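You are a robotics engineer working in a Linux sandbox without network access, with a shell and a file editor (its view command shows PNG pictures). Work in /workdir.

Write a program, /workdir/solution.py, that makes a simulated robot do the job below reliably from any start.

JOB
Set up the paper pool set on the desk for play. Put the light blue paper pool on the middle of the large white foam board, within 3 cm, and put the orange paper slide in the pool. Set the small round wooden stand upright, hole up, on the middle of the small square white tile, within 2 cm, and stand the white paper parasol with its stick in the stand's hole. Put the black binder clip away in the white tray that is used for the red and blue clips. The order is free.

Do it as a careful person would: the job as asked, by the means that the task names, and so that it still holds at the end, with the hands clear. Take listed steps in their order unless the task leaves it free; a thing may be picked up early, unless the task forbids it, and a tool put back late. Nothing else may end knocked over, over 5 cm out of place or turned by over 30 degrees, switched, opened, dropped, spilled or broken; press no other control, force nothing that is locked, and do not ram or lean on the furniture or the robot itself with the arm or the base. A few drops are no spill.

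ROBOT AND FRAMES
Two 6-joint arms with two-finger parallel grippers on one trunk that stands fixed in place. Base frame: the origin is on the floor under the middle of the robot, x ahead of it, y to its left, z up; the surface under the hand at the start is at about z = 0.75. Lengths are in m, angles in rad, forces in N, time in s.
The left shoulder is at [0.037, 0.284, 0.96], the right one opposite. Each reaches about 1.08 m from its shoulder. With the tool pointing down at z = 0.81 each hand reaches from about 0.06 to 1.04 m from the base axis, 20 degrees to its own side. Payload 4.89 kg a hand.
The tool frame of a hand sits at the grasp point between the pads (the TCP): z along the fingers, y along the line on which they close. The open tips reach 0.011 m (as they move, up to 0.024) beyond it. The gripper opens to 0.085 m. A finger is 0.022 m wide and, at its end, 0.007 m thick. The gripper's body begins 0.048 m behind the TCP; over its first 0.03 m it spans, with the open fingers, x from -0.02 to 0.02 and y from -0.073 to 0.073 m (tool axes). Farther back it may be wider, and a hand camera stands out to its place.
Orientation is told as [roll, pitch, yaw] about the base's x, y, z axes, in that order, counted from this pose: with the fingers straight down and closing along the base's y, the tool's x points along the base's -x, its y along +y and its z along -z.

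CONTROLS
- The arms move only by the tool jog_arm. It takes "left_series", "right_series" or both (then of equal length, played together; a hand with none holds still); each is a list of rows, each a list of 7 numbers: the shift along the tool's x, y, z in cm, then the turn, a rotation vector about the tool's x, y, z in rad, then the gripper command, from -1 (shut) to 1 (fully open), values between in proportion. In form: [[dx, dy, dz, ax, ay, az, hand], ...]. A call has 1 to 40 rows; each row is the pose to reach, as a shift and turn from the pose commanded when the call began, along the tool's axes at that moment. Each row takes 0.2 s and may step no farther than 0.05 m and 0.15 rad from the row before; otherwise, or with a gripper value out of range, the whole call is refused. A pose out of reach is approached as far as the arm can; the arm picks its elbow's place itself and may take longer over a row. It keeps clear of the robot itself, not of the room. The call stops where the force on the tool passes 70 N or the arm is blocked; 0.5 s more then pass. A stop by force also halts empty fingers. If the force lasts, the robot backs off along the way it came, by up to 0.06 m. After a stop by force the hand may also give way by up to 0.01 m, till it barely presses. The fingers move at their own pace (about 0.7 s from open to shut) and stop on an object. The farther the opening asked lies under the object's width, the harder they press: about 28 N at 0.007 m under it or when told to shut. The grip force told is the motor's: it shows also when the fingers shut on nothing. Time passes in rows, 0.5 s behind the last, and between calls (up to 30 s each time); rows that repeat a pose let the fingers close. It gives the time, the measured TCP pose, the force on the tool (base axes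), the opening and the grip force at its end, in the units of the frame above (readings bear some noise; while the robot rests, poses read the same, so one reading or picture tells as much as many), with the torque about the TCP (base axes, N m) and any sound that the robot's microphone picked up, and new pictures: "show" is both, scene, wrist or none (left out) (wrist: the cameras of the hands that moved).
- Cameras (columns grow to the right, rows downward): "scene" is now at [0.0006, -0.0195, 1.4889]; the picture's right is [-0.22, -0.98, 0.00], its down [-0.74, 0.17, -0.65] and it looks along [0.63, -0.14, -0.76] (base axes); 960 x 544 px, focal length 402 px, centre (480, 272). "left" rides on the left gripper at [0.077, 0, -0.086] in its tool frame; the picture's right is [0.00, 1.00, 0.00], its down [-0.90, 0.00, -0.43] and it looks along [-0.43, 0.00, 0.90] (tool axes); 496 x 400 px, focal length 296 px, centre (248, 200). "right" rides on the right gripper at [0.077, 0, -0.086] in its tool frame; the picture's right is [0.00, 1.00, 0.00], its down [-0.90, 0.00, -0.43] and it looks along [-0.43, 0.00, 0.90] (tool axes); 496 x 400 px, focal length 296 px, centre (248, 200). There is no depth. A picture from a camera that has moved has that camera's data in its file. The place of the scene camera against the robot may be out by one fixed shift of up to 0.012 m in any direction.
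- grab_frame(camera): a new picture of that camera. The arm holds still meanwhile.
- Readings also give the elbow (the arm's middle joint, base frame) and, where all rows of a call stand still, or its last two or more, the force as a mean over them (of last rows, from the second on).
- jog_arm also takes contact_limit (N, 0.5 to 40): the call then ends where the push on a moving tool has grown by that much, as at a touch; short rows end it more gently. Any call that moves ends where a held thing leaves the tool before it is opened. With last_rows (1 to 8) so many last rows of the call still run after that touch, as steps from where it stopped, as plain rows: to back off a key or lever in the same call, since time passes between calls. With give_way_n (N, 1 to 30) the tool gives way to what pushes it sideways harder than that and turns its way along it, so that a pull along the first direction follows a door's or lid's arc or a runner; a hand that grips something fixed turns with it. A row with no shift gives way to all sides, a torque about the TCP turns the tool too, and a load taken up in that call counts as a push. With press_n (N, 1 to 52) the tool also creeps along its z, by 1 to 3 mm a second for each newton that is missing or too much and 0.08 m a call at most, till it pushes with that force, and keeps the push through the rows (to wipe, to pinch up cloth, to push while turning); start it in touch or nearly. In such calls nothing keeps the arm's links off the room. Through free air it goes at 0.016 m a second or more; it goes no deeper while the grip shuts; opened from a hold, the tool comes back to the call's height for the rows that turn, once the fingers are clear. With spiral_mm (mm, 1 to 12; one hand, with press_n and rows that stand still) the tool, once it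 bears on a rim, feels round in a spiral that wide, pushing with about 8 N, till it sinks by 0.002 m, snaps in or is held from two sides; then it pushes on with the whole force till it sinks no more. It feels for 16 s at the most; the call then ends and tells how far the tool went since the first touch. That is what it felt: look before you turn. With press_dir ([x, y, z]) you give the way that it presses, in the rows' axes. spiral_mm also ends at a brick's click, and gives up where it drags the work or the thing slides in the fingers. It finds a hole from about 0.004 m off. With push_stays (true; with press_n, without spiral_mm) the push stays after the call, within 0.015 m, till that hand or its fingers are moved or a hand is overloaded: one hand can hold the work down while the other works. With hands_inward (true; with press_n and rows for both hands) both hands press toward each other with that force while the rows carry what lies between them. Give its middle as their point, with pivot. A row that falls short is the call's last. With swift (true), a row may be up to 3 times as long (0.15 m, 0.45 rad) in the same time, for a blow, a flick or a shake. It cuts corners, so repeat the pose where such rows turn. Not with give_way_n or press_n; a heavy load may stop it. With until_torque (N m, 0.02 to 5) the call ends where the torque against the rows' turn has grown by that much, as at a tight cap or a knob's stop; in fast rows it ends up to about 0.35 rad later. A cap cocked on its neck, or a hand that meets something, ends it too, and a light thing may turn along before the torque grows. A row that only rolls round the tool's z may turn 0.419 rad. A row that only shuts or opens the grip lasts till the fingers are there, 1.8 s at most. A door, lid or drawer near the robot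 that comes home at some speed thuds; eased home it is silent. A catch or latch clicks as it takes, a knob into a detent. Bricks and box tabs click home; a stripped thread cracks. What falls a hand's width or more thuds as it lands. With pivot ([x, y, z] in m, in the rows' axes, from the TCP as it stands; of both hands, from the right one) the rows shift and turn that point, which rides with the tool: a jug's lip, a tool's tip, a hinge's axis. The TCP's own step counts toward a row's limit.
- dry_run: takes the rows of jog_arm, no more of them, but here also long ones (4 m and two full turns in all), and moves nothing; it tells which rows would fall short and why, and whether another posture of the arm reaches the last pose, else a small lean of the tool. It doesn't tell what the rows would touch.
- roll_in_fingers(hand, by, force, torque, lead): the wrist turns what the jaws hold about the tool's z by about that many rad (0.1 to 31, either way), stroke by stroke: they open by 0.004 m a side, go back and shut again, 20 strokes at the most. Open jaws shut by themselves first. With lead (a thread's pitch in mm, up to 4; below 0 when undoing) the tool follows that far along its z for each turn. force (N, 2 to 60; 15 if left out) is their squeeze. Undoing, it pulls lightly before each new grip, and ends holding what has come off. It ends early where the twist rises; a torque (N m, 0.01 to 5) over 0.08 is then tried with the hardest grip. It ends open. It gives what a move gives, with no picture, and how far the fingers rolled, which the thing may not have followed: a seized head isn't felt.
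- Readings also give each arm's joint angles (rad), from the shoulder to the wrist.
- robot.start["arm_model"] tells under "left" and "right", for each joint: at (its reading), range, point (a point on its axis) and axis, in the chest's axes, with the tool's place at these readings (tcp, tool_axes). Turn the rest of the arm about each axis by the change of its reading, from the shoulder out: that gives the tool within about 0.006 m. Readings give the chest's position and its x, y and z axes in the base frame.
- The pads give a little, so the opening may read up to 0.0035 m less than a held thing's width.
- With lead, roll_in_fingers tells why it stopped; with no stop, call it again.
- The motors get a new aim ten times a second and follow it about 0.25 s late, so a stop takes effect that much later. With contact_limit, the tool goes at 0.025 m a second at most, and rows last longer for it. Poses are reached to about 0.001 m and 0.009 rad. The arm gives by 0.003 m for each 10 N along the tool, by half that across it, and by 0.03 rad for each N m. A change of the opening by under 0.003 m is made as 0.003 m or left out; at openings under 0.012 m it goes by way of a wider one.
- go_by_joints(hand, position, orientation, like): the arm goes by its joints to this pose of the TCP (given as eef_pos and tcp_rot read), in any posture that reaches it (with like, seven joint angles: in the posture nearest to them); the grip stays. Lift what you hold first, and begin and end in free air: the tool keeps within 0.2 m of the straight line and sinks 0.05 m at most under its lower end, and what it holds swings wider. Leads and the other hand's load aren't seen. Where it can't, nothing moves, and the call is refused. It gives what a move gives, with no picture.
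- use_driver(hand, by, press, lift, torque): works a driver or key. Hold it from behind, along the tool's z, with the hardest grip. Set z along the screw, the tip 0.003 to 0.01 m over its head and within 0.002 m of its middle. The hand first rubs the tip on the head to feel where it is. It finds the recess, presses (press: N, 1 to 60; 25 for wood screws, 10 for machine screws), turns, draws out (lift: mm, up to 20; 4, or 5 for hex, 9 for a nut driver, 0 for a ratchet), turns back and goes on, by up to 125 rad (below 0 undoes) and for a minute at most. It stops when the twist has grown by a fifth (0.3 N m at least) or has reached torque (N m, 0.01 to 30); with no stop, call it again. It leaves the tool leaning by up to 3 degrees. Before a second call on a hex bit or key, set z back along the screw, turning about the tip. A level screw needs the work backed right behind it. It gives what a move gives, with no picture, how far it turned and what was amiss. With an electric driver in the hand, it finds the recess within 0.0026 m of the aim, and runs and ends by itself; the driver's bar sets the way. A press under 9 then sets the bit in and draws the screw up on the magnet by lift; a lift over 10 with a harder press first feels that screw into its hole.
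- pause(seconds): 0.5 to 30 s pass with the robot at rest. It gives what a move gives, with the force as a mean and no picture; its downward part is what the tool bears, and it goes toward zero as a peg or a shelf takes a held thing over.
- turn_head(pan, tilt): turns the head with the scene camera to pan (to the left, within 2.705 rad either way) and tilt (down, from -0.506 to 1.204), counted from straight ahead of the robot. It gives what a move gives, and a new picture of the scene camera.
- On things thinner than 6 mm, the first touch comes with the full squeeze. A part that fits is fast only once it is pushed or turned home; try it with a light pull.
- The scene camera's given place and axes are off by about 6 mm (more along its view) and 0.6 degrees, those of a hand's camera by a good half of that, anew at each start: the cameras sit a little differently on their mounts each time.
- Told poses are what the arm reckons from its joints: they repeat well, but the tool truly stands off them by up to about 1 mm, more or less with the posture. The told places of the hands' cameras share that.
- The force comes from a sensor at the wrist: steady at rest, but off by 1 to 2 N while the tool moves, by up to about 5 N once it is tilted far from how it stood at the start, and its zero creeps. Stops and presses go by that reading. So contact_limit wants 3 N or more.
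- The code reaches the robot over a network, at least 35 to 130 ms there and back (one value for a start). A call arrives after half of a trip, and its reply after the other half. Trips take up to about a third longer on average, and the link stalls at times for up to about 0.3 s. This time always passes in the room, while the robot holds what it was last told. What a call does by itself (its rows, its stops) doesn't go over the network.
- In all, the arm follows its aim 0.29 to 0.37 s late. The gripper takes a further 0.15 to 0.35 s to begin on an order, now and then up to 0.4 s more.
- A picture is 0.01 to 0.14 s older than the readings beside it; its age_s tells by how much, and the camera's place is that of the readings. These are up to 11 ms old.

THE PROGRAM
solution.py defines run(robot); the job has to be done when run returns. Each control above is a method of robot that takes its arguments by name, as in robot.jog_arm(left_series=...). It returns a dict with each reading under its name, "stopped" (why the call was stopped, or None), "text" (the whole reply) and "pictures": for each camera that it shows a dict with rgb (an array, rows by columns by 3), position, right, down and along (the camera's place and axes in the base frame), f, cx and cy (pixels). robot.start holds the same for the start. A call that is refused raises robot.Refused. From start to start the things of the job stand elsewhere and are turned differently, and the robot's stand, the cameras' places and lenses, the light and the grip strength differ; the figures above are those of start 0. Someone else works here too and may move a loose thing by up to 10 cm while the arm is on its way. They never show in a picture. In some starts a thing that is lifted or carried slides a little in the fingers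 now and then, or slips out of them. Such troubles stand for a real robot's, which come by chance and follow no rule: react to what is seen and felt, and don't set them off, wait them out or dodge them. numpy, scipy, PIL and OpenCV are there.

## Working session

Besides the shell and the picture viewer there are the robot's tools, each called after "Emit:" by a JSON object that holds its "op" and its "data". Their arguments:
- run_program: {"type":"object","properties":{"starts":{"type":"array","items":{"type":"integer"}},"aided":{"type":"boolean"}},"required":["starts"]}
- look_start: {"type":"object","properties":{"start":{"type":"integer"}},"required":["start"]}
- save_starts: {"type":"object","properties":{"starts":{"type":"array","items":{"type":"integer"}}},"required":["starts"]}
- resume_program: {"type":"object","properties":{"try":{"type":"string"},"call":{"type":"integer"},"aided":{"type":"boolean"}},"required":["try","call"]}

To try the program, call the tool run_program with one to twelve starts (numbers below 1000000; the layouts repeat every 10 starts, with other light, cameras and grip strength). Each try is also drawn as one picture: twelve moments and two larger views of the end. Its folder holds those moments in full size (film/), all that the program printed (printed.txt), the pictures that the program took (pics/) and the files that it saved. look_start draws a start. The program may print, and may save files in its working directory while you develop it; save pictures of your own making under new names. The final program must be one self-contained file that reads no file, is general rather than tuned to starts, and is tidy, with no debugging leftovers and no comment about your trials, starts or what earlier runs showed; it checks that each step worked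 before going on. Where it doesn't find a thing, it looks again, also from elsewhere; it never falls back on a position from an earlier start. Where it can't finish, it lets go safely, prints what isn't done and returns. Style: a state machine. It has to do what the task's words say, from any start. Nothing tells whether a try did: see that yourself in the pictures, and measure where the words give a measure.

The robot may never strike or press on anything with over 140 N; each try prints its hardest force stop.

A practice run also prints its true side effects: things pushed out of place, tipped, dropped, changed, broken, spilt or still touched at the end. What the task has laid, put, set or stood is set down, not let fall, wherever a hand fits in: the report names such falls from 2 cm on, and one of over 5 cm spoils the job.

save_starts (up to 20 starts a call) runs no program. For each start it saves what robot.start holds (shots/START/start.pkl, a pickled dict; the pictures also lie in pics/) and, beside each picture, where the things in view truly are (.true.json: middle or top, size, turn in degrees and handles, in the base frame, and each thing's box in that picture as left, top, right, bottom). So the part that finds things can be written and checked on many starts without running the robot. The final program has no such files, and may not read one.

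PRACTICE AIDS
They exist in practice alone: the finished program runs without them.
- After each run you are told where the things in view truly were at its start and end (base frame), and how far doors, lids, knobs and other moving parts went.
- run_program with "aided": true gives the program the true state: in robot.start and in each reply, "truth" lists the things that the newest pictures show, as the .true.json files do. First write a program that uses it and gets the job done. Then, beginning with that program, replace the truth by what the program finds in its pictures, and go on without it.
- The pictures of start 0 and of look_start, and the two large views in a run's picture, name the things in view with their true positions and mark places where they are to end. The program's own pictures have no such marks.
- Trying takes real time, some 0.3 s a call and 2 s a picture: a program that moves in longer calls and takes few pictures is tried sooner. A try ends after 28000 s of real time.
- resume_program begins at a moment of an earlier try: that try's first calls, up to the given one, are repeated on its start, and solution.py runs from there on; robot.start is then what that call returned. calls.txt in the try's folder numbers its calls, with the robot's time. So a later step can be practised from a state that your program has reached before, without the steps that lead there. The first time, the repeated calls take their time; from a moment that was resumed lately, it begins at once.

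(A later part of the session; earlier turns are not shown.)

View /workdir/view/a.png

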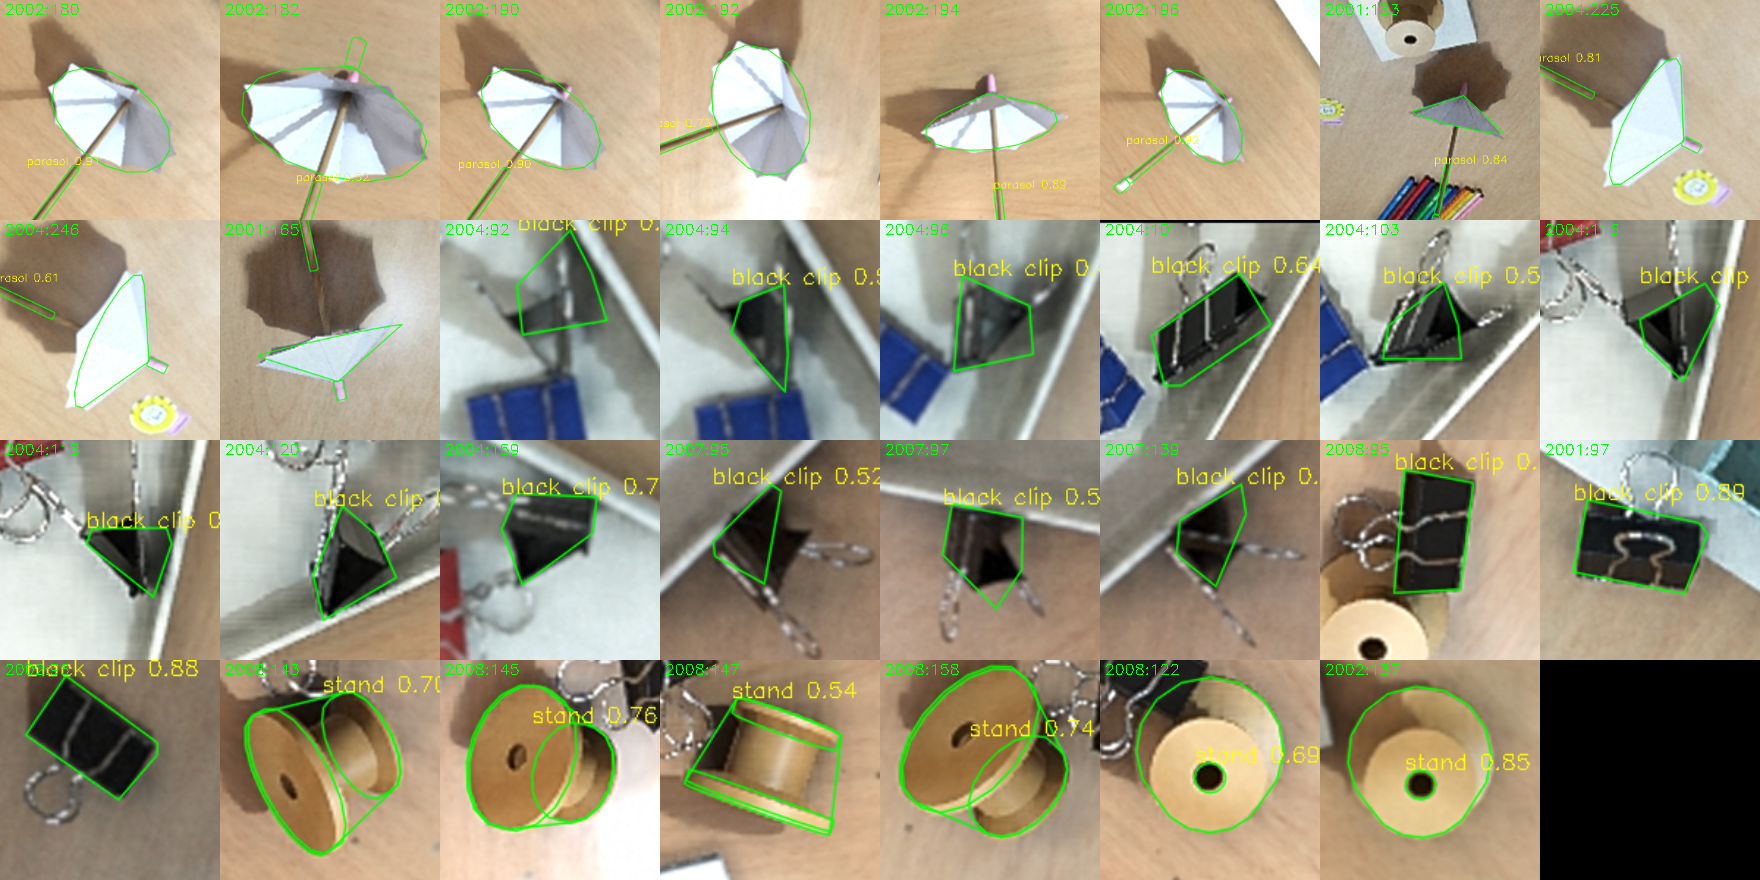

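```bash
cd /workdir; ls parts dev old; cat parts/00_head.py parts/10_geometry.py parts/20_arm.py
```

```text
dev:
base.py
build.sh
cue.py
drop.py
ev1.py
ev2.py
ev3.py
exp.py
geo.py
head.py
lib.py
marg.py
mont.py
plan.py
show.py
spy.py
sub.py
t1.py
t2.py
t3.py
t4.py

old:
parts_v0
v1

parts:
00_head.py
10_geometry.py
20_arm.py
30_picture.py
40_things.py
50_desk.py
60_steps.py
65_insert.py
70_job.py
"""Sets up the paper pool set: pool on the board, slide in the pool, clip in the
tray, stand on the tile and parasol in the stand.

Things are found by fitting their known outlines to the pictures of the hand
cameras. A state machine (Job) inspects, picks, carries and sets down each
thing, checks every result by a new look and repeats what is amiss.
"""

from collections import Counter, namedtuple
from enum import Enum, auto

import cv2
import numpy as np
from scipy.spatial.distance import cdist
from scipy.spatial.transform import Rotation

DESK = 0.75
DESK_AREA = np.array([[0.33, -0.6], [1.06, 0.5]])
TRAVEL_HEIGHT = DESK + 0.155


class Trouble(Exception):
    """Something did not go as planned; the state machine decides what comes next."""


# ---------------------------------------------------------------- geometry

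X, Y, UP = np.eye(3)
TOOL_DOWN = np.diag([-1.0, 1.0, -1.0])


class Pose(namedtuple("Pose", "p R")):
    """A place and the axes that go with it."""

    def __matmul__(self, other):
        return Pose(self.points(other.p), self.R @ other.R)

    def points(self, local):
        return self.p + local @ self.R.T

    def local(self, points):
        return (points - self.p) @ self.R

    def inverse(self):
        return Pose(-self.p @ self.R, self.R.T)

    def shifted(self, by):
        return Pose(self.p + by, self.R)

    def backed(self, distance):
        return self.shifted(-distance * self.R[:, 2])


SAME = Pose(np.zeros(3), np.eye(3))


def unit(v):
    return np.asarray(v, float) / np.linalg.norm(v)


def level(heading):
    """The horizontal unit vector with this heading."""
    return np.array([np.cos(heading), np.sin(heading), 0.0])


def heading_of(v):
    return float(np.arctan2(v[1], v[0]))


def turn(axis, angle):
    return Rotation.from_rotvec(unit(axis) * angle).as_matrix()


def apart(a, b):
    """The horizontal distance between two points."""
    return float(np.hypot(a[0] - b[0], a[1] - b[1]))


def ramp(x, low, high):
    return np.clip((x - low) / (high - low), 0.0, 1.0)


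def lattice(*axes):
    return np.stack(np.meshgrid(*axes, indexing="ij"), -1).reshape(-1, len(axes))


def around(count):
    return np.arange(count) * 2 * np.pi / count


def rings(*circles, count=16):
    """Points on (radius, height) circles round the z axis."""
    spokes = np.array([level(heading) for heading in around(count)])
    return np.vstack([radius * spokes + z * UP for radius, z in circles])


def rectangle(length, width, z):
    return lattice([-length / 2, length / 2], [-width / 2, width / 2], [z])


def fence(length, width, *heights):
    """Points all along the sides of a rectangle, at each of the heights."""
    xs, ys = (np.linspace(-size / 2, size / 2, int(size / 0.007) + 2) for size in (length, width))
    return np.vstack([lattice(xs, ys[[0, -1]], heights), lattice(xs[[0, -1]], ys, heights)])


def mirrored(points):
    return np.vstack([points, np.array(points) * [1, -1, 1]])


def clearance(points, posts):
    """The least gap between points and posts that rise from the desk."""
    above = np.maximum(points[:, 2:] - posts[:, 2], 0)
    return float(np.hypot(cdist(points[:, :2], posts[:, :2]), above).min(initial=1.0))


def headroom(points, posts):
    """How far points must rise to pass over the posts near them."""
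    near = cdist(points[:, :2], posts[:, :2]) < 0.02
    return float((posts[:, 2] - points[:, 2:])[near].max(initial=DESK - points[:, 2].min()))


def climb(score, start, steps, rounds=3):
    """Maximise a score of many candidates at once on ever finer grids."""
    best, steps = np.array(start, float), np.array(steps, float)
    for _ in range(rounds):
        trials = best + lattice(*[[0, -s, s, -2 * s, 2 * s] if s else [0] for s in steps])
        scores = score(trials)
        best, steps = trials[np.argmax(scores)], steps / 2
    return best, float(scores.max())


# ---------------------------------------------------------------- arms

FULL_GAP = 0.085
WRIST_RADIUS = 0.045
CAMERA_MOUNT = np.array([0.077, 0.0, -0.086])


def tip_reach(gap):
    """How far the finger tips reach beyond the TCP at this opening."""
    return 0.024 - 0.057 + np.sqrt(0.057 ** 2 - (gap / 2 - 0.005) ** 2)


def hand_body(gap):
    """Points on the fingers, the palm, the camera and the cable plug, in the tool frame."""
    profile = ((0, 0), (0.007, 0), (0.009, 0.016), (0.017, 0.021), (0.028, 0.041), (0.033, 0.07))
    finger = [(x, gap / 2 + out, tip_reach(gap) - back)
              for x in np.linspace(-0.011, 0.011, 5) for out, back in profile]
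    return np.vstack([mirrored(finger),
                      rings((0.038, -0.085), (0.04, -0.12), (0.04, -0.16), (0.045, -0.2), count=12),
                      lattice([0.06, 0.095], [-0.02, 0.0, 0.02], [-0.075, -0.11]),
                      lattice([-0.052], [-0.015, 0.0, 0.015], [-0.1, -0.13])])


def viewpoint(target, heading, distance, lean, slant=0.26):
    """The tool pose from which the camera sees a target along a heading.

    The tool leans from the vertical, and the line of sight slants from the tool.
    """
    R = turn(UP, heading) @ turn(Y, -lean) @ TOOL_DOWN
    sight = np.array([-np.sin(slant), 0.0, np.cos(slant)])
    return Pose(target - R @ (distance * sight + CAMERA_MOUNT), R)


class Arm:
    """One arm: its readings, its reach and its moves in the base frame."""

    def __init__(self, robot, side):
        self.robot, self.side = robot, side
        self.read(robot.start)
        self.jaws_aim = FULL_GAP
        model = robot.start["arm_model"][side]
        points = np.array(model["point"]) + robot.start["chest position"]
        tcp = np.array(model["tcp"]) + robot.start["chest position"]
        across = np.array(model["axis"][1])
        flat = points - np.outer(points @ across, across)
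        self.shoulder = points[0]
        self.offset = (points[6] - points[0]) @ across
        self.span = np.linalg.norm(flat[3] - flat[1]) + np.linalg.norm(flat[4] - flat[3])
        self.wrist_link = apart(points[6], points[5])
        self.hand_length = points[5, 2] - tcp[2]
        self.twist_limit = model["range"][6][1] - 0.05
        self.outward = np.sign(self.shoulder[1])
        self.rest = Pose(np.array([0.45, 0.64 * self.outward, DESK + 0.24]), TOOL_DOWN)
        self.camera = HandCamera(self)

    def read(self, reply):
        axes = Rotation.from_euler("xyz", reply[self.side + "_tcp_rot"]).as_matrix() @ TOOL_DOWN
        self.pose = Pose(np.array(reply[self.side + "_eef_pos"]), axes)
        self.gap = reply[self.side + "_finger_gap"]
        return reply

    def posture(self, pose):
        """The arm plane's heading with the three wrist angles, and the two wrist points."""
        x, y, z = pose.R.T
        outer = pose.p - self.hand_length * z
        radius = max(apart(outer, self.shoulder), 0.15)
        heading = heading_of(outer - self.shoulder) - np.arcsin(self.offset / radius)
        across = level(heading + np.pi / 2)
        link = unit(np.cross(z, across))
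        angles = np.array([heading, np.arctan2(link[2], link @ level(heading)),
                           np.arcsin(z @ across), np.arctan2(-y @ link, -x @ link)])
        return angles, outer, outer - self.wrist_link * link - self.offset * across

    @staticmethod
    def axes_of(angles):
        heading, pitch, swing, twist = angles
        return (Rotation.from_euler("ZYX", [heading, -pitch, swing]).as_matrix()
                @ turn(UP, twist) @ TOOL_DOWN)

    def twist(self, pose):
        return self.posture(pose)[0][3]

    def stretch(self, pose):
        return apart(self.posture(pose)[1], self.shoulder)

    def reaches(self, pose, spare=0.01):
        (_, pitch, swing, twist), outer, inner = self.posture(pose)
        underside = min(outer[2], inner[2] - 0.055 * max(0.0, np.sin(pitch))) - WRIST_RADIUS
        return (0.3 < np.linalg.norm(inner - self.shoulder) < self.span - spare
                and abs(swing) < 1.3 and abs(twist) < self.twist_limit
                and underside > DESK + 0.055 and outer[0] > 0.22 and pose.p[1] * self.outward > -0.4)

    def path(self, stops, step):
        """An eased path through poses on which the wrist stays within its range."""
        knots = np.array([np.r_[pose.p, self.posture(pose)[0]] for pose in stops])
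        legs = np.diff(knots, axis=0)
        lengths = np.maximum(np.linalg.norm(legs[:, :3], axis=1), np.abs(legs[:, 3:]).sum(1) / 3.3)
        marks = np.r_[0, np.cumsum(lengths + 1e-9)]
        rows = np.arange(int(np.ceil(marks[-1] / step)) + 2)
        pace = np.minimum(1.0, (np.minimum(rows, rows[::-1]) + 1) / 2.5)
        walked = marks[-1] * np.cumsum(pace) / pace.sum()
        states = np.array([np.interp(walked, marks, column) for column in knots.T]).T
        return [Pose(state[:3], self.axes_of(state[3:])) for state in states]

    def play(self, poses, **options):
        """Send poses as rows; returns why the arm stopped early, or None."""
        grip = 2 * self.jaws_aim / FULL_GAP - 1
        while poses:
            rows = []
            for pose in poses[:40]:
                spin = Rotation.from_matrix(self.pose.R.T @ pose.R).as_rotvec()
                if rows and np.linalg.norm(spin) > 2.6:
                    break
                rows.append([*(100 * self.pose.local(pose.p)).tolist(), *spin.tolist(), grip])
            poses = poses[len(rows):]
            reply = self.read(self.robot.jog_arm(**{self.side + "_series": rows}, **options))
            if reply["stopped"]:
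                return reply["stopped"]
        return None

    def move(self, *stops, step=0.02):
        """Move through free air."""
        stopped = self.play(self.path([self.pose, *stops], step) + [stops[-1]])
        if stopped or np.linalg.norm(self.pose.p - stops[-1].p) > 0.015:
            raise Trouble(f"the {self.side} arm did not arrive: {stopped or 'out of reach'}")

    def travel(self, goal):
        """Take the empty hand to a pose, over all that stands on the desk."""
        high = [pose.shifted(max(0, TRAVEL_HEIGHT - pose.p[2]) * UP) for pose in (self.pose, goal)]
        if np.linalg.norm(goal.p - self.pose.p) > 0.01 or np.abs(goal.R - self.pose.R).max() > 0.05:
            self.move(*high, goal, step=0.04)

    def feel(self, goal, step=0.005):
        """Move slowly until the goal or a touch; returns the distance that was left."""
        self.play(self.path([self.pose, goal], step), contact_limit=3.5)
        return float(np.linalg.norm(goal.p - self.pose.p))

    def jaws(self, gap):
        self.jaws_aim = gap
        self.play([self.pose])
        self.play([self.pose])

    def park(self):
        self.jaws_aim = FULL_GAP
        self.travel(self.rest)
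```

```bash
cd /workdir; cat parts/30_picture.py parts/40_things.py
```

```text
# ---------------------------------------------------------------- pictures

def closed(image):
    """The image with its thin dark lines filled in."""
    return cv2.morphologyEx(image, cv2.MORPH_CLOSE, np.ones((7, 7), np.uint8))


class Picture:
    """A camera picture with colours told against the wood of the desk.

    light is the log brightness, cool the log of blue over red, and tint the
    log of magenta over green. Each cue is about 1 on its kind of thing.
    """

    CUES = {
        "white": lambda light, cool, tint: (np.clip(cool / 0.22, 0, 2) * ramp(light, -1.4, -0.9)
                                            * ramp(np.abs(tint), 0.2, 0.12)),
        "pale": lambda light, cool, tint: (np.clip(cool / 0.3, 0, 1.2) * ramp(light, -1.4, -0.9)
                                           * ramp(tint, 0.2, 0.12)),
        "cyan": lambda light, cool, tint: ramp(tint, -0.03, -0.13) * ramp(cool, 0.25, 0.45),
        "orange": lambda light, cool, tint: (np.clip((0.25 * np.minimum(light, 0) - cool) / 0.3, 0, 2)
                                             * ramp(tint, 0.6, 0.4) * ramp(tint, -0.3, -0.18)),
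        "black": lambda light, cool, tint: closed(ramp(light, -0.4, -1.2) * ramp(cool, -0.08, 0.1)
                                                  * ramp(cool, 0.85, 0.65) * ramp(np.abs(tint), 0.35, 0.2)),
        "beech": lambda light, cool, tint: (np.clip(-tint / 0.06, 0, 1.2) * ramp(tint, -0.4, -0.25)
                                            * ramp(cool, 0.32, 0.2)),
        "canopy": lambda light, cool, tint: (np.clip(cool / 0.22, 0, 2) * ramp(light, -1.6, -1.1)
                                             * ramp(tint + 0.5 * np.maximum(light, 0), -0.06, 0.02)),
        "lilac": lambda light, cool, tint: np.clip(tint / 0.09, 0, 2) * ramp(light, -1.4, -0.9),
        "dark": lambda light, cool, tint: -light / 0.8,
        "coloured": lambda light, cool, tint: closed(np.maximum(ramp(tint, 0.2, 0.4), ramp(cool, 0.65, 0.9))),
        "wire": lambda light, cool, tint: closed(light) + closed(-light),
    }

    def __init__(self, shot, wood=None):
        self.place = np.array(shot["position"], float)
        self.axes = np.array([shot["right"], shot["down"], shot["along"]], float)
        self.f, self.centre = shot["f"], np.array([shot["cx"], shot["cy"]]) - 0.5
        rgb = shot["rgb"].astype(np.float32) + 6
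        r, g, b = np.moveaxis(np.log(cv2.GaussianBlur(rgb, (0, 0), 0.9)), 2, 0)
        raw = np.array([np.log(cv2.GaussianBlur(rgb.mean(2), (0, 0), 0.6)), b - r, r + b - 2 * g])
        self.wood = self.wood_colour(raw) if wood is None else wood.copy()
        bare = (np.abs(raw[1] - self.wood[1]) < 0.08) & (np.abs(raw[2] - self.wood[2]) < 0.05)
        if bare.mean() > 0.05:
            self.wood[0] = np.percentile(raw[0][bare], 65)
        self.channels = raw - self.wood[:, None, None].astype(np.float32)
        self.hidden = np.zeros(raw.shape[1:], np.uint8)
        self.cues = {}

    def wood_colour(self, raw):
        spots = lattice(np.linspace(0.45, 0.95, 50), np.linspace(-0.5, 0.4, 90), [DESK])
        pixels = self.project(spots)[:, None]
        samples = np.hstack([self.sample(channel, pixels) for channel in raw])
        samples = samples[~np.isnan(samples[:, 0])]
        samples = samples[samples[:, 0] > np.percentile(samples[:, 0], 80) - 0.7]
        typical = np.percentile(samples[:, 1], 30)
        return np.median(samples[np.abs(samples[:, 1] - typical) < 0.1], axis=0)

    def depth(self, points):
        return np.maximum((points - self.place) @ self.axes[2], 0.01)

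    def project(self, points):
        across = (points - self.place) @ self.axes[:2].T
        return self.centre + self.f * across / self.depth(points)[..., None]

    def hide(self, corners):
        """Leave out what lies behind this convex body."""
        hull = cv2.convexHull(self.project(corners).round().astype(np.int32))
        cv2.fillConvexPoly(self.hidden, hull, 1)
        self.cues.clear()

    def cue(self, name):
        if name not in self.cues:
            values = self.CUES[name](*self.channels)
            self.cues[name] = np.where(self.hidden, np.nan, values).astype(np.float32)
        return self.cues[name]

    @staticmethod
    def sample(image, pixels):
        """Values at a table of pixels; NaN where nothing is seen."""
        pixels = np.clip(pixels, -9, 9999).astype(np.float32)
        return np.vstack([cv2.remap(image, pixels[k:k + 30000], None, cv2.INTER_LINEAR,
                                    borderMode=cv2.BORDER_CONSTANT, borderValue=np.nan)
                          for k in range(0, len(pixels), 30000)])

    def values(self, name, points):
        """A cue where these points appear; NaN for those out of sight."""
        return self.sample(self.cue(name), self.project(points)[None])[0]


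class HandCamera:
    """A hand's camera, its place corrected by where it sees its own open fingers."""

    def __init__(self, arm):
        self.arm = arm
        first = Picture(arm.robot.start["pictures"][arm.side])
        self.wood = first.wood
        self.shift = self.shift_from_fingers(first)

    def shift_from_fingers(self, picture):
        half = self.arm.gap / 2
        edges = np.array([[(0.0105, half + 0.002, 0.01), (0.0105, half + 0.006, 0.01)],
                          [(0.007, half, 0.01), (-0.007, half, 0.01)],
                          [(-0.0105, half, 0.004), (-0.0105, half, -0.02)]])
        edges = np.vstack([edges, edges[:, ::-1] * [1, -1, 1]])
        spots = edges[:, :1] + np.linspace(0, 1, 8)[:, None] * (edges[:, 1:] - edges[:, :1])
        dark = np.minimum(-picture.channels[0], 1.0)

        def score(shifts, gap):
            pixels = picture.project(self.arm.pose.points(spots - shifts[:, None, None]))
            along = pixels[:, :, -1:] - pixels[:, :, :1]
            inward = gap * along[..., ::-1] * [1, -1] / np.linalg.norm(along, axis=-1, keepdims=True)
            inner, outer = (picture.sample(dark, (pixels + s * inward).reshape(len(shifts), -1, 2))
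                            for s in (1, -1))
            return np.nan_to_num(np.tanh(inner - outer)).mean(1)

        trials = lattice(*[np.arange(-0.014, 0.0141, 0.001)] * 3)
        shift, fit = climb(lambda s: score(s, 1.2), trials[np.argmax(score(trials, 2.5))], [0.0005] * 3)
        return shift if fit > 0.25 else np.zeros(3)

    def correct(self, shot):
        arm = self.arm
        picture = Picture(shot, self.wood)
        picture.place += arm.pose.R @ self.shift
        half, tip = arm.gap / 2, tip_reach(arm.gap)
        pad = lattice([-0.012, 0.012], [half - 0.001, half + 0.009], [tip - 0.001, tip - 0.042])
        back = lattice([-0.015, 0.015], [half + 0.002, half + 0.017], [tip - 0.018, tip - 0.045])
        link = np.vstack([lattice([-0.014, 0.016], [half + 0.002, half + 0.028], [tip - 0.041]),
                          lattice([-0.014, 0.016], [0.012, 0.075], [-0.06])])
        for body in (pad, back, link):
            for side in (1, -1):
                picture.hide(arm.pose.points(body * [1, side, 1]))
        return picture

    def take(self):
        return self.correct(self.arm.robot.grab_frame(camera=self.arm.side)["pictures"][self.arm.side])


# ---------------------------------------------------------------- things

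Part = namedtuple("Part", "corners cue weight half")
"""A convex piece of a thing: its corners, its cue, its say in a match, its half thickness."""


class Thing:
    """A thing's look (parts, main one first) and its body (points on its surface).

    grain is the step of a search for it, period the turn that leaves it looking
    the same, and top the height at which other things rest on or in it.
    """

    def __init__(self, name, parts, body, grain, period, top=None):
        self.name, self.parts, self.body = name, parts, body
        self.grain, self.period, self.top = grain, period, top
        self.radius = np.linalg.norm(body[:, :2], axis=1).max()
        self.half = np.abs(parts[0].corners[:, :2]).max(0)
        self.kind, self.postures, self.righting = self, [self], SAME

    def may_fall(self, rest, parts, righting):
        """Add the posture in which the thing may come to rest after a fall.

        righting is the change of pose with which it is to be put down again.
        """
        fallen = Thing(self.name, posed(parts, rest), rest.points(self.body), self.grain, 2 * np.pi)
        fallen.kind, fallen.righting = self, righting
        self.postures.append(fallen)


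class Find(namedtuple("Find", "thing place yaw score")):
    """Where a thing was seen, and how well it matched."""

    @property
    def pose(self):
        return Pose(self.place, turn(UP, self.yaw))

    @property
    def body(self):
        return self.pose.points(self.thing.body)

    def covers(self, points, margin=0.0):
        return bool((np.abs(self.pose.local(points)[..., :2]) < self.thing.half + margin).all())

    def inside(self, margin, z):
        """Points spread over the footprint, at a height above its bottom."""
        xs, ys = (np.arange(margin - half, half - margin, 0.003) for half in self.thing.half)
        return self.pose.points(lattice(xs, ys, [z]))


def posed(parts, pose):
    return [part._replace(corners=pose.points(part.corners)) for part in parts]


STAND_HEIGHT, HOLE_DEPTH = 0.026, 0.022
STAND_TOP = Part(rings((0.015, STAND_HEIGHT), (0.015, STAND_HEIGHT - 0.004)), "beech", 0.5, 0.005)
STAND_FOOT = Part(rings((0.021, 0.0), (0.021, 0.004)), "beech", 0.5, 0.005)
HOLE = Part(rings((0.004, STAND_HEIGHT)), "dark", 0.45, 0.003)

CLIP_WEDGE = mirrored([(-0.0095, 0.016, 0.001), (-0.0095, 0.016, 0.014), (0.0095, 0.016, 0.0075)])
WIRE_LOOP = rings((0.0065, 0.001), (0.0045, 0.001)) - 0.0195 * X
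CLIP_BODY = np.vstack([fence(0.019, 0.032, 0.0, 0.014), WIRE_LOOP[:16:2], rings((0.006, 0.022), count=8) - 0.0125 * X])

CANOPY = Part(np.vstack([rings((0.036, 0.084)), 0.105 * UP]), "canopy", 0.45, 0.008)
FINIAL = Part(rings((0.0025, 0.105), (0.0025, 0.114), count=8), "lilac", 0.2, 0.002)
SLEEVE = Part(rings((0.0028, 0.0), (0.0028, 0.008), count=8), "lilac", 0.2, 0.002)
STICK = Part(rings((0.002, 0.01), (0.002, 0.05), count=8), "beech", 0.15, 0.0018)
STICK_END = Part(rings((0.002, 0.009), (0.002, 0.022)), "beech", 0.15, 0.0018)
LYING = Pose(np.array([-0.08, 0.0, 0.0025]), turn(Y, np.radians(66.7)))
"""The foot and the axes of the parasol as it lies on its rim."""

BOARD = Thing("foam board", [Part(rectangle(0.24, 0.17, 0.005), "pale", 1, 0.05)],
              fence(0.24, 0.17, 0.005), 0.012, np.pi, top=0.005)
TILE = Thing("tile", [Part(rectangle(0.07, 0.07, 0.006), "white", 1, 0.02)],
             fence(0.07, 0.07, 0.006), 0.006, np.pi / 2, top=0.006)
TRAY = Thing("tray", [Part(rectangle(0.168, 0.088, 0.022), "white", 1, 0.03)],
             np.vstack([fence(0.17, 0.09, 0.022), fence(0.156, 0.076, 0.02)]), 0.009, np.pi, top=0.004)
POOL = Thing("pool", [Part(rectangle(0.166, 0.139, 0.034), "cyan", 1, 0.04)],
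             fence(0.166, 0.139, 0.0, 0.034), 0.012, np.pi, top=0.001)
SLIDE = Thing("slide",
              [Part(mirrored([(-0.062, 0.019, 0.007), (-0.062, 0.0145, 0.0), (0.04, 0.018, 0.026),
                              (0.05, 0.0135, 0.021), (0.062, 0.014, 0.007), (0.055, 0.014, 0.0)]),
                    "orange", 1, 0.012)],
              fence(0.124, 0.036, 0.0, 0.024), 0.007, 2 * np.pi)
CLIP = Thing("black clip", [Part(CLIP_WEDGE, "black", 1, 0.007)], CLIP_BODY, 0.004, 2 * np.pi)
OTHER_CLIP = Thing("coloured clip", [Part(CLIP_WEDGE, "coloured", 1, 0.007)], CLIP_BODY, 0.004, 2 * np.pi)
STAND = Thing("stand", [Part(rings((0.021, 0.001), (0.015, STAND_HEIGHT)), "beech", 0.55, 0.012), HOLE],
              rings((0.021, 0.0), (0.015, STAND_HEIGHT), (0.005, STAND_HEIGHT)), 0.004, 0)
PARASOL = Thing("parasol", posed([CANOPY, FINIAL, SLEEVE, STICK], LYING),
                LYING.points(np.vstack([rings((0.037, 0.084), (0.02, 0.095), count=24),
                                        lattice([0], [0], np.linspace(0, 0.114, 16))])), 0.006, 2 * np.pi)

ON_END = Pose(np.array([0.0, 0.0075, 0.016]), turn(X, np.pi / 2))
CLIP.may_fall(ON_END, CLIP.parts, SAME)

ON_SIDE = Pose(np.array([-0.012, 0.0, 0.019]), turn(Y, np.radians(114)))
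ON_EDGE = Pose(0.008 * UP, turn(Y, np.radians(22)))     # let go so, the stand settles upright
STAND.may_fall(ON_SIDE, [STAND.parts[0], STAND_FOOT, STAND_TOP], ON_EDGE @ ON_SIDE.inverse())

ON_CANOPY = Pose(np.array([-0.06, 0.0, 0.0864]), turn(Y, np.radians(138)))
PARASOL.may_fall(ON_CANOPY @ LYING.inverse(), posed([CANOPY, SLEEVE, STICK], LYING), LYING @ ON_CANOPY.inverse())

THINGS = (BOARD, TRAY, POOL, TILE, SLIDE, CLIP, STAND, PARASOL)


# ---------------------------------------------------------------- fitting things to pictures

SIDES = np.array([level(heading)[:2] for heading in around(36)])
PROBES = (np.arange(36) + 0.5) / 36


def outline(pixels):
    """Evenly spread points and outward normals on the convex hull of each set of pixels."""
    corners = np.take_along_axis(pixels, (pixels @ SIDES.T).argmax(1)[..., None], 1)
    edges = np.roll(corners, -1, 1) - corners
    lengths = np.linalg.norm(edges, axis=2) + 1e-6
    ends = np.cumsum(lengths, 1)
    walked = PROBES * ends[:, -1:]
    index = (ends[:, None] < walked[..., None]).sum(2)
    rows = np.arange(len(pixels))[:, None]
    along = edges[rows, index] / lengths[rows, index, None]
    past = walked - (ends - lengths)[rows, index]
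    return corners[rows, index] + past[..., None] * along, along[..., ::-1] * [1, -1]


def contrast(picture, part, poses, spread):
    """How a part at poses (x, y, z, yaw) stands out along its outline: -1 to 1, NaN if unseen."""
    spin = Rotation.from_rotvec(poses[:, 3:] * UP).as_matrix()
    points = poses[:, None, :3] + part.corners @ spin.transpose(0, 2, 1)
    edge, normal = outline(picture.project(points))
    scale = picture.f / picture.depth(points.mean(1))[:, None, None]
    outward = np.maximum(spread * scale, 1.5)
    inward = np.minimum(outward, part.half * scale)
    cue = picture.cue(part.cue)
    inner, outer = picture.sample(cue, edge - inward * normal), picture.sample(cue, edge + outward * normal)
    return np.tanh(1.6 * (inner - outer))


def match(picture, parts, poses, spread, needed=0.7):
    """How well parts match at poses, up to 1; less than the needed share in view scores less."""
    total = np.zeros(len(poses))
    for part in parts:
        values = contrast(picture, part, poses, spread)
        seen = np.maximum((~np.isnan(values)).sum(1), needed * len(PROBES))
        total += part.weight * np.nansum(values, 1) / seen
    return total / sum(part.weight for part in parts)


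def judge(picture, thing, pose, needed):
    """The match of a thing at one pose, lessened where a stretch of its outline is missing."""
    spread = min(0.6 * thing.grain, 0.005)
    score = match(picture, thing.parts, pose[None], spread, needed)[0]
    values = np.nan_to_num(contrast(picture, thing.parts[0], pose[None], spread)[0], nan=score)
    weakest = np.mean([np.roll(values, k) for k in range(7)], axis=0).min()
    return 0.7 * score + 0.3 * min(weakest, score)


def refine(picture, thing, place, yaw, reach, swing, needed=0.7):
    """The best fit of a thing within a reach and a swing of a pose."""
    grain = min(thing.grain / 2, 0.004)
    tick = min(grain / thing.radius, 0.1) if thing.period else 0.0
    shifts = np.arange(-reach, reach + 1e-6, max(grain, reach / 4))
    turns = np.arange(-swing, swing, 1.3 * tick) if tick else [0.0]
    poses = np.r_[place, yaw] + lattice(shifts, shifts, [0.0], turns)
    scores = match(picture, thing.parts, poses, 1.4 * max(grain, reach / 4), needed)
    starts = [poses[np.argmax(scores)]]
    if swing > np.pi / 2:
        opposite = np.cos(poses[:, 3] - starts[0][3]) < 0
        starts.append(poses[np.argmax(np.where(opposite, scores, -1))])

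    def score(trials):
        return sum(match(picture, thing.parts, trials, spread, needed) for spread in (0.0012, 1.2 * grain))

    fits = [climb(score, start, [grain / 2, grain / 2, 0, tick / 2]) for start in starts]
    pose, _ = max(fits, key=lambda fit: fit[1])
    return Find(thing, pose[:3], pose[3], judge(picture, thing, pose, needed))


def search(picture, thing, area, z):
    """The best few fits of a thing within an area, at the height of a surface."""
    main = thing.parts[0]
    spots = lattice(*[np.arange(low, high, thing.grain) for low, high in area.T], [z])
    middle = main.corners.mean(0)
    core = rings((1.2 * main.half, middle[2]), count=8)
    cover = np.nan_to_num(picture.sample(picture.cue(main.cue), picture.project(spots[:, None] + core)))
    cover = np.minimum(cover, 1).mean(1)
    size = np.linalg.norm(main.corners[:, :2], axis=1).max()
    yaws = np.arange(0, thing.period, 1.6 * thing.grain / size) if thing.period else np.zeros(1)
    order = np.argsort(-cover)[:20000 // len(yaws)]
    spots = spots[order[cover[order] > 0.3]]
    if not len(spots):
        return []
    poses = np.c_[np.repeat(spots, len(yaws), 0), np.tile(yaws, len(spots))]
    scores = np.hstack([match(picture, [main], poses[k:k + 4000], thing.grain)
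                        for k in range(0, len(poses), 4000)])
    finds = []
    while len(finds) < 3 and scores.max() > max(0.25, *[0.7 * find.score for find in finds], 0):
        best = poses[np.argmax(scores)]
        swing = np.pi if thing.period > np.pi else 0.2
        finds.append(refine(picture, thing, best[:3], best[3], thing.grain, swing))
        scores[np.linalg.norm(poses[:, :2] - best[:2], axis=1) < max(0.03, 0.6 * size)] = 0
    return finds


def wires_behind(picture, find):
    """A clip looks much the same both ways round; the loop of its wire tells which is right."""
    both = [find, find._replace(yaw=find.yaw + np.pi)]
    best = max(both, key=lambda way: np.nansum(picture.values("wire", way.pose.points(WIRE_LOOP))))
    return refine(picture, find.thing, best.place, best.yaw, 0.004, 0.1)


def sight(picture, parts, origin, reach):
    """How far parts appear shifted across the line of sight: the two axes, the shift, the match."""
    ray = unit(origin + parts[0].corners.mean(0) - picture.place)
    side = unit(np.cross(ray, UP))
    axes = np.array([side, np.cross(side, ray)])

    def score(shifts, spread=0.001):
        return match(picture, parts, np.c_[origin + shifts @ axes, np.zeros(len(shifts))], spread)

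    trials = lattice(*[np.arange(-reach, reach, 0.001)] * 2)
    shift, _ = climb(score, trials[np.argmax(score(trials, 0.002))], [0.0005] * 2)
    return axes, shift, score(shift[None], 0.0025)[0]
```

```bash
cd /workdir; cat parts/50_desk.py parts/60_steps.py
```

```text
# ---------------------------------------------------------------- the desk

LIKELY, SURE = 0.35, 0.5


class Desk:
    """What is known about the things on the desk."""

    def __init__(self):
        self.finds = {}
        self.fixtures = {}

    def floor(self, thing, place):
        """The height of the surface on which a thing would rest there."""
        if thing in (BOARD, TILE, TRAY):
            return DESK
        return max([DESK] + [find.place[2] + base.top for base, find in self.finds.items()
                             if base.top and base is not thing and find.covers(place)])

    def posts(self, without=None):
        """Points on all that a hand has to keep clear of."""
        bodies = [find.body for thing, find in self.finds.items() if thing is not without]
        return np.vstack([np.empty((0, 3)), *bodies, *self.fixtures.values()])

    @staticmethod
    def coloured(picture, points):
        return points[picture.values("coloured", points) > 0.5]

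    def plausible(self, picture, find):
        """The tray holds coloured clips, the black clip is none, the tile is no part of a larger thing."""
        if find.thing is TRAY:
            return len(self.coloured(picture, find.inside(0.008, 0.012))) > 15
        if find.thing is CLIP:
            middle = find.inside(0.003, 0.01)
            beside = picture.values("black", find.pose.points(fence(0.042, 0.054, 0.007)))
            return (len(self.coloured(picture, middle)) < 0.3 * len(middle)
                    and (find.place[2] > DESK or (beside < 0.6).mean() > 0.85))
        if find.thing is TILE:
            return not any(self.finds[base].covers(find.place) for base in (BOARD, TRAY) if base in self.finds)
        return True

    def spot(self, picture, thing, near=None, reach=0.14):
        """The best fit of a thing in a picture, near a place or anywhere; None if there is none."""
        area = DESK_AREA if near is None else near[:2] + [[-reach], [reach]]
        z = DESK if near is None else self.floor(thing, near)
        finds = []
        for find in search(picture, thing, area, z):
            rise = self.floor(thing, find.place) - z
            if abs(rise) > 0.001:
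                find = refine(picture, thing, find.place + rise * UP, find.yaw, 0.006, 0.1)
            if find.score > LIKELY and self.plausible(picture, find):
                finds.append(wires_behind(picture, find) if thing is CLIP else find)
        return max(finds, key=lambda find: find.score, default=None)

    def trusts(self, find):
        """A poorer match will do where a good one was before."""
        known = self.finds.get(find.thing)
        return find.score > SURE or (known and known.score > SURE and apart(known.place, find.place) < 0.012)

    def note(self, picture, find):
        known = self.finds.get(find.thing)
        if known and apart(known.place, find.place) < 0.012:
            find = find._replace(score=max(find.score, known.score))
        self.finds[find.thing] = find
        if find.thing is TRAY:
            clips = search(picture, OTHER_CLIP, find.place[:2] + [[-0.08], [0.08]], DESK + TRAY.top)
            self.fixtures[TRAY] = np.vstack([self.coloured(picture, find.inside(0.008, 0.012)),
                                             *[wires_behind(picture, clip).body for clip in clips]])

    def free_spots(self, thing):
        """Bare places for a thing, from the middle of the desk outward."""
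        spots = lattice(np.arange(0.5, 0.8, 0.04), np.arange(-0.28, 0.29, 0.04), [DESK])
        posts = self.posts(without=thing)
        free = [spot for spot in spots if self.floor(thing, spot) == DESK
                and clearance(spot[None], posts) > thing.radius + 0.02]
        return sorted(free, key=lambda spot: apart(spot, spots.mean(0)))


# ---------------------------------------------------------------- the steps of the job

Grip = namedtuple("Grip", "pose effort")
"""A tool pose in a thing's own frame, and how much less it is liked than the best."""


def pinches(point, closing, down, width, leans, effort=0.0):
    """Grips with the finger tips at a point, leaning in the plane of the pads."""
    for lean in leans:
        z = turn(closing, lean) @ down
        tips = point - 0.011 * abs(np.sin(lean)) * down
        for y in (closing, -closing):
            axes = np.column_stack([np.cross(y, z), y, z])
            yield Grip(Pose(tips - tip_reach(width) * z, axes), effort + 2 * abs(lean))


class Step:
    """Putting one thing on or into its base."""

    words = thing = base = None
    opening = None      # of the jaws before and after the grip
    held = None         # the least and the most that the jaws are open while they hold the thing
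    tolerance = None
    press = 0.001       # how far the hand may go on below where the thing should land

    def grips(self):
        raise NotImplementedError

    def goals(self, desk):
        """The poses in which the thing may end: on the middle of the base and in line with it."""
        base = desk.finds[self.base]
        return [Pose(base.place + self.base.top * UP, turn(UP, base.yaw + yaw)) for yaw in around(2)]

    def in_place(self, find, base):
        return apart(find.place, base.place) < self.tolerance

    def is_done(self, desk, picture):
        base = desk.finds[self.base]
        find = desk.spot(picture, self.thing, base.place, self.base.radius)
        if not find or not desk.trusts(find):
            return False
        desk.note(picture, find)
        return self.in_place(find, base)


class PoolStep(Step):
    words, thing, base = "put the pool on the middle of the board", POOL, BOARD
    opening, held, tolerance = 0.03, (0.0005, 0.008), 0.02

    def grips(self):
        """By the middle of a wall, rather a long one."""
        for outward, distance, effort in ((Y, 0.067, 0), (-Y, 0.067, 0), (X, 0.081, 1), (-X, 0.081, 1)):
            down = -unit(UP + 0.05 * outward)
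            yield from pinches(distance * outward + 0.015 * UP, np.cross(down, np.cross(outward, UP)),
                               down, 0.0, (0, 0.2, -0.2, 0.4, -0.4), effort)


class SlideStep(Step):
    words, thing, base = "put the slide in the pool", SLIDE, POOL
    opening, held, press = 0.02, (0.0005, 0.008), -0.001

    def grips(self):
        """By one of the side rails, which flare outward from the sloping bed."""
        bed = turn(Y, np.radians(-10.3))
        for side in (1, -1):
            rail = bed @ turn(X, -side * np.radians(28))
            root = np.array([0.009, side * 0.0132, 0.0134])
            yield from pinches(root + 0.001 * rail[:, 2], rail[:, 1], -rail[:, 2], 0.0, (0, 0.2, -0.2))

    def goals(self, desk):
        """Along the pool, a little aside to leave room for the leaning hand."""
        return [goal.shifted(aside * goal.R[:, 1]) for goal in super().goals(desk) for aside in (0.016, -0.016)]

    def in_place(self, find, base):
        return base.covers(find.body, 0.002)


class ClipStep(Step):
    words, thing, base = "put the black clip in the tray", CLIP, TRAY
    opening, held = 0.044, (0.01, 0.038)

    def grips(self):
        """By its two ends."""
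        return pinches(0.003 * UP, Y, -UP, 0.032, (0, 0.25, -0.25, 0.5, -0.5))

    def goals(self, desk):
        """The roomiest places between the clips that are there."""
        tray = desk.finds[TRAY]
        posts = np.vstack([tray.body, desk.fixtures[TRAY]])
        needs = np.vstack([CLIP.body, fence(0.022, self.opening + 0.014, 0.003)])
        spots = lattice(np.arange(-0.06, 0.061, 0.003), [-0.004, 0, 0.004], [TRAY.top])
        poses = [tray.pose @ Pose(spot, turn(UP, half + yaw))
                 for spot in spots for half in around(2) for yaw in (-0.5, -0.25, 0, 0.25, 0.5)]
        room = np.array([clearance(pose.points(needs), posts) for pose in poses])
        return [poses[k] for k in np.argsort(-room)[:6] if room[k] > room.max() - 0.001]

    def in_place(self, find, base):
        return base.covers(find.place, -0.01)


class StandStep(Step):
    words, thing, base = "set the stand upright on the middle of the tile", STAND, TILE
    opening, held, tolerance = 0.048, (0.018, 0.033), 0.012

    def grips(self):
        """By its waist, from any side."""
        for heading in around(16)[:8]:
            yield from pinches(0.011 * UP, level(heading), -UP, 0.022, (0, 0.3, -0.3))

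    def goals(self, desk):
        return [Pose(desk.finds[TILE].place + TILE.top * UP, turn(UP, yaw)) for yaw in around(8)]


class ParasolStep(Step):
    words, thing, base = "stand the parasol in the stand's hole", PARASOL, STAND
    opening, held = 0.03, (0.0015, 0.007)

    def grips(self):
        """By the stick, short of the canopy, with the finger tips just past it."""
        point = LYING.points(0.038 * UP)
        for lean in (0.07, 0.14, 0.21, 0.35, 0.5):
            down = turn(Y, -lean) @ -UP
            yield from pinches(point + 0.006 * down, Y, down, 0.0, (0,), 5 * lean)

    def goals(self, desk):
        """Upright with its foot on the mouth of the hole, held from any side."""
        mouth = desk.finds[STAND].place + STAND_HEIGHT * UP
        upright = Pose(-LYING.p @ LYING.R, LYING.R.T)
        return [Pose(mouth, turn(UP, yaw)) @ upright for yaw in around(36)]

    def is_done(self, desk, picture):
        bottom = desk.finds[STAND].place + (STAND_HEIGHT - HOLE_DEPTH) * UP
        _, shift, fit = sight(picture, [CANOPY, FINIAL], bottom, 0.022)
        desk.fixtures.pop(PARASOL, None)
        if fit < LIKELY:
            return False
        desk.finds.pop(PARASOL, None)
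        desk.fixtures[PARASOL] = bottom + rings((0.05, 0.09), (0.03, 0.1), (0.012, 0.115), count=24)
        return True


STEPS = (PoolStep(), SlideStep(), ClipStep(), StandStep(), ParasolStep())


# ---------------------------------------------------------------- planning

HOVER = 0.065

Plan = namedtuple("Plan", "arm grip goal cost")


def crowding(points, posts):
    """A cost that grows as points come close to the posts."""
    return 4 * ramp(clearance(points, posts), 0.014, 0.002) ** 2


def best_plan(step, start, goals, posts, arms, busy):
    """The best arm, grip and goal for moving a step's thing from a pose; None if none will do."""
    hand = hand_body(step.opening)
    bulk = hand[hand[:, 2] < -0.03]

    def strain(arm, pose):
        """The cost of having the tool there; infinite where it cannot be."""
        if (not all(arm.reaches(near) for near in (pose, pose.shifted(HOVER * UP)))
                or pose.points(bulk)[:, 2].min() < DESK + 0.012):
            return np.inf
        stretch, wrist_height = arm.stretch(pose), arm.posture(pose)[2][2] - DESK
        return 0.5 * stretch + 3 * max(0.0, stretch - 0.75) + 15 * max(0.0, 0.18 - wrist_height)

    best = Plan(None, None, None, np.inf)
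    for grip in sorted(step.grips(), key=lambda grip: grip.effort):
        for arm in arms:
            pick = start @ grip.pose
            cost = grip.effort + strain(arm, pick) + 0.15 * abs(arm.twist(pick)) + 0.4 * (arm is not busy)
            if cost < best.cost:
                cost += crowding(pick.points(hand), posts)
            for goal in goals if cost < best.cost else ():
                put = goal @ grip.pose
                total = cost + strain(arm, put) + 0.2 * abs(arm.twist(put) - arm.twist(pick))
                if total < best.cost:
                    total += crowding(put.points(hand), posts)
                if total < best.cost:
                    best = Plan(arm, grip.pose, goal, total)
    return best if best.arm else None


def carry_stops(arm, points, goal, posts):
    """The lowest way to take the hand with its load (points) from here to above a goal pose."""
    start, routes = arm.pose, []
    across = level(heading_of(goal.p - start.p) + np.pi / 2)
    poses = arm.path([start, goal], 0.01)
    middle = poses[len(poses) // 2]
    for bend in (0.0, 0.07, -0.07, 0.14, -0.14):
        stops = [start, middle.shifted(bend * across), goal]
        if bend == 0 or (arm.reaches(stops[1]) and 0.45 < stops[1].p[0] < 0.85):
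            lift = max(headroom(pose.points(points), posts) for pose in arm.path(stops, 0.02))
            lift = max(lift + 0.009, 0.02)
            routes.append((lift + 0.08 * abs(bend), [stop.shifted(lift * UP) for stop in stops]))
    return min(routes, key=lambda route: route[0])[1]
```

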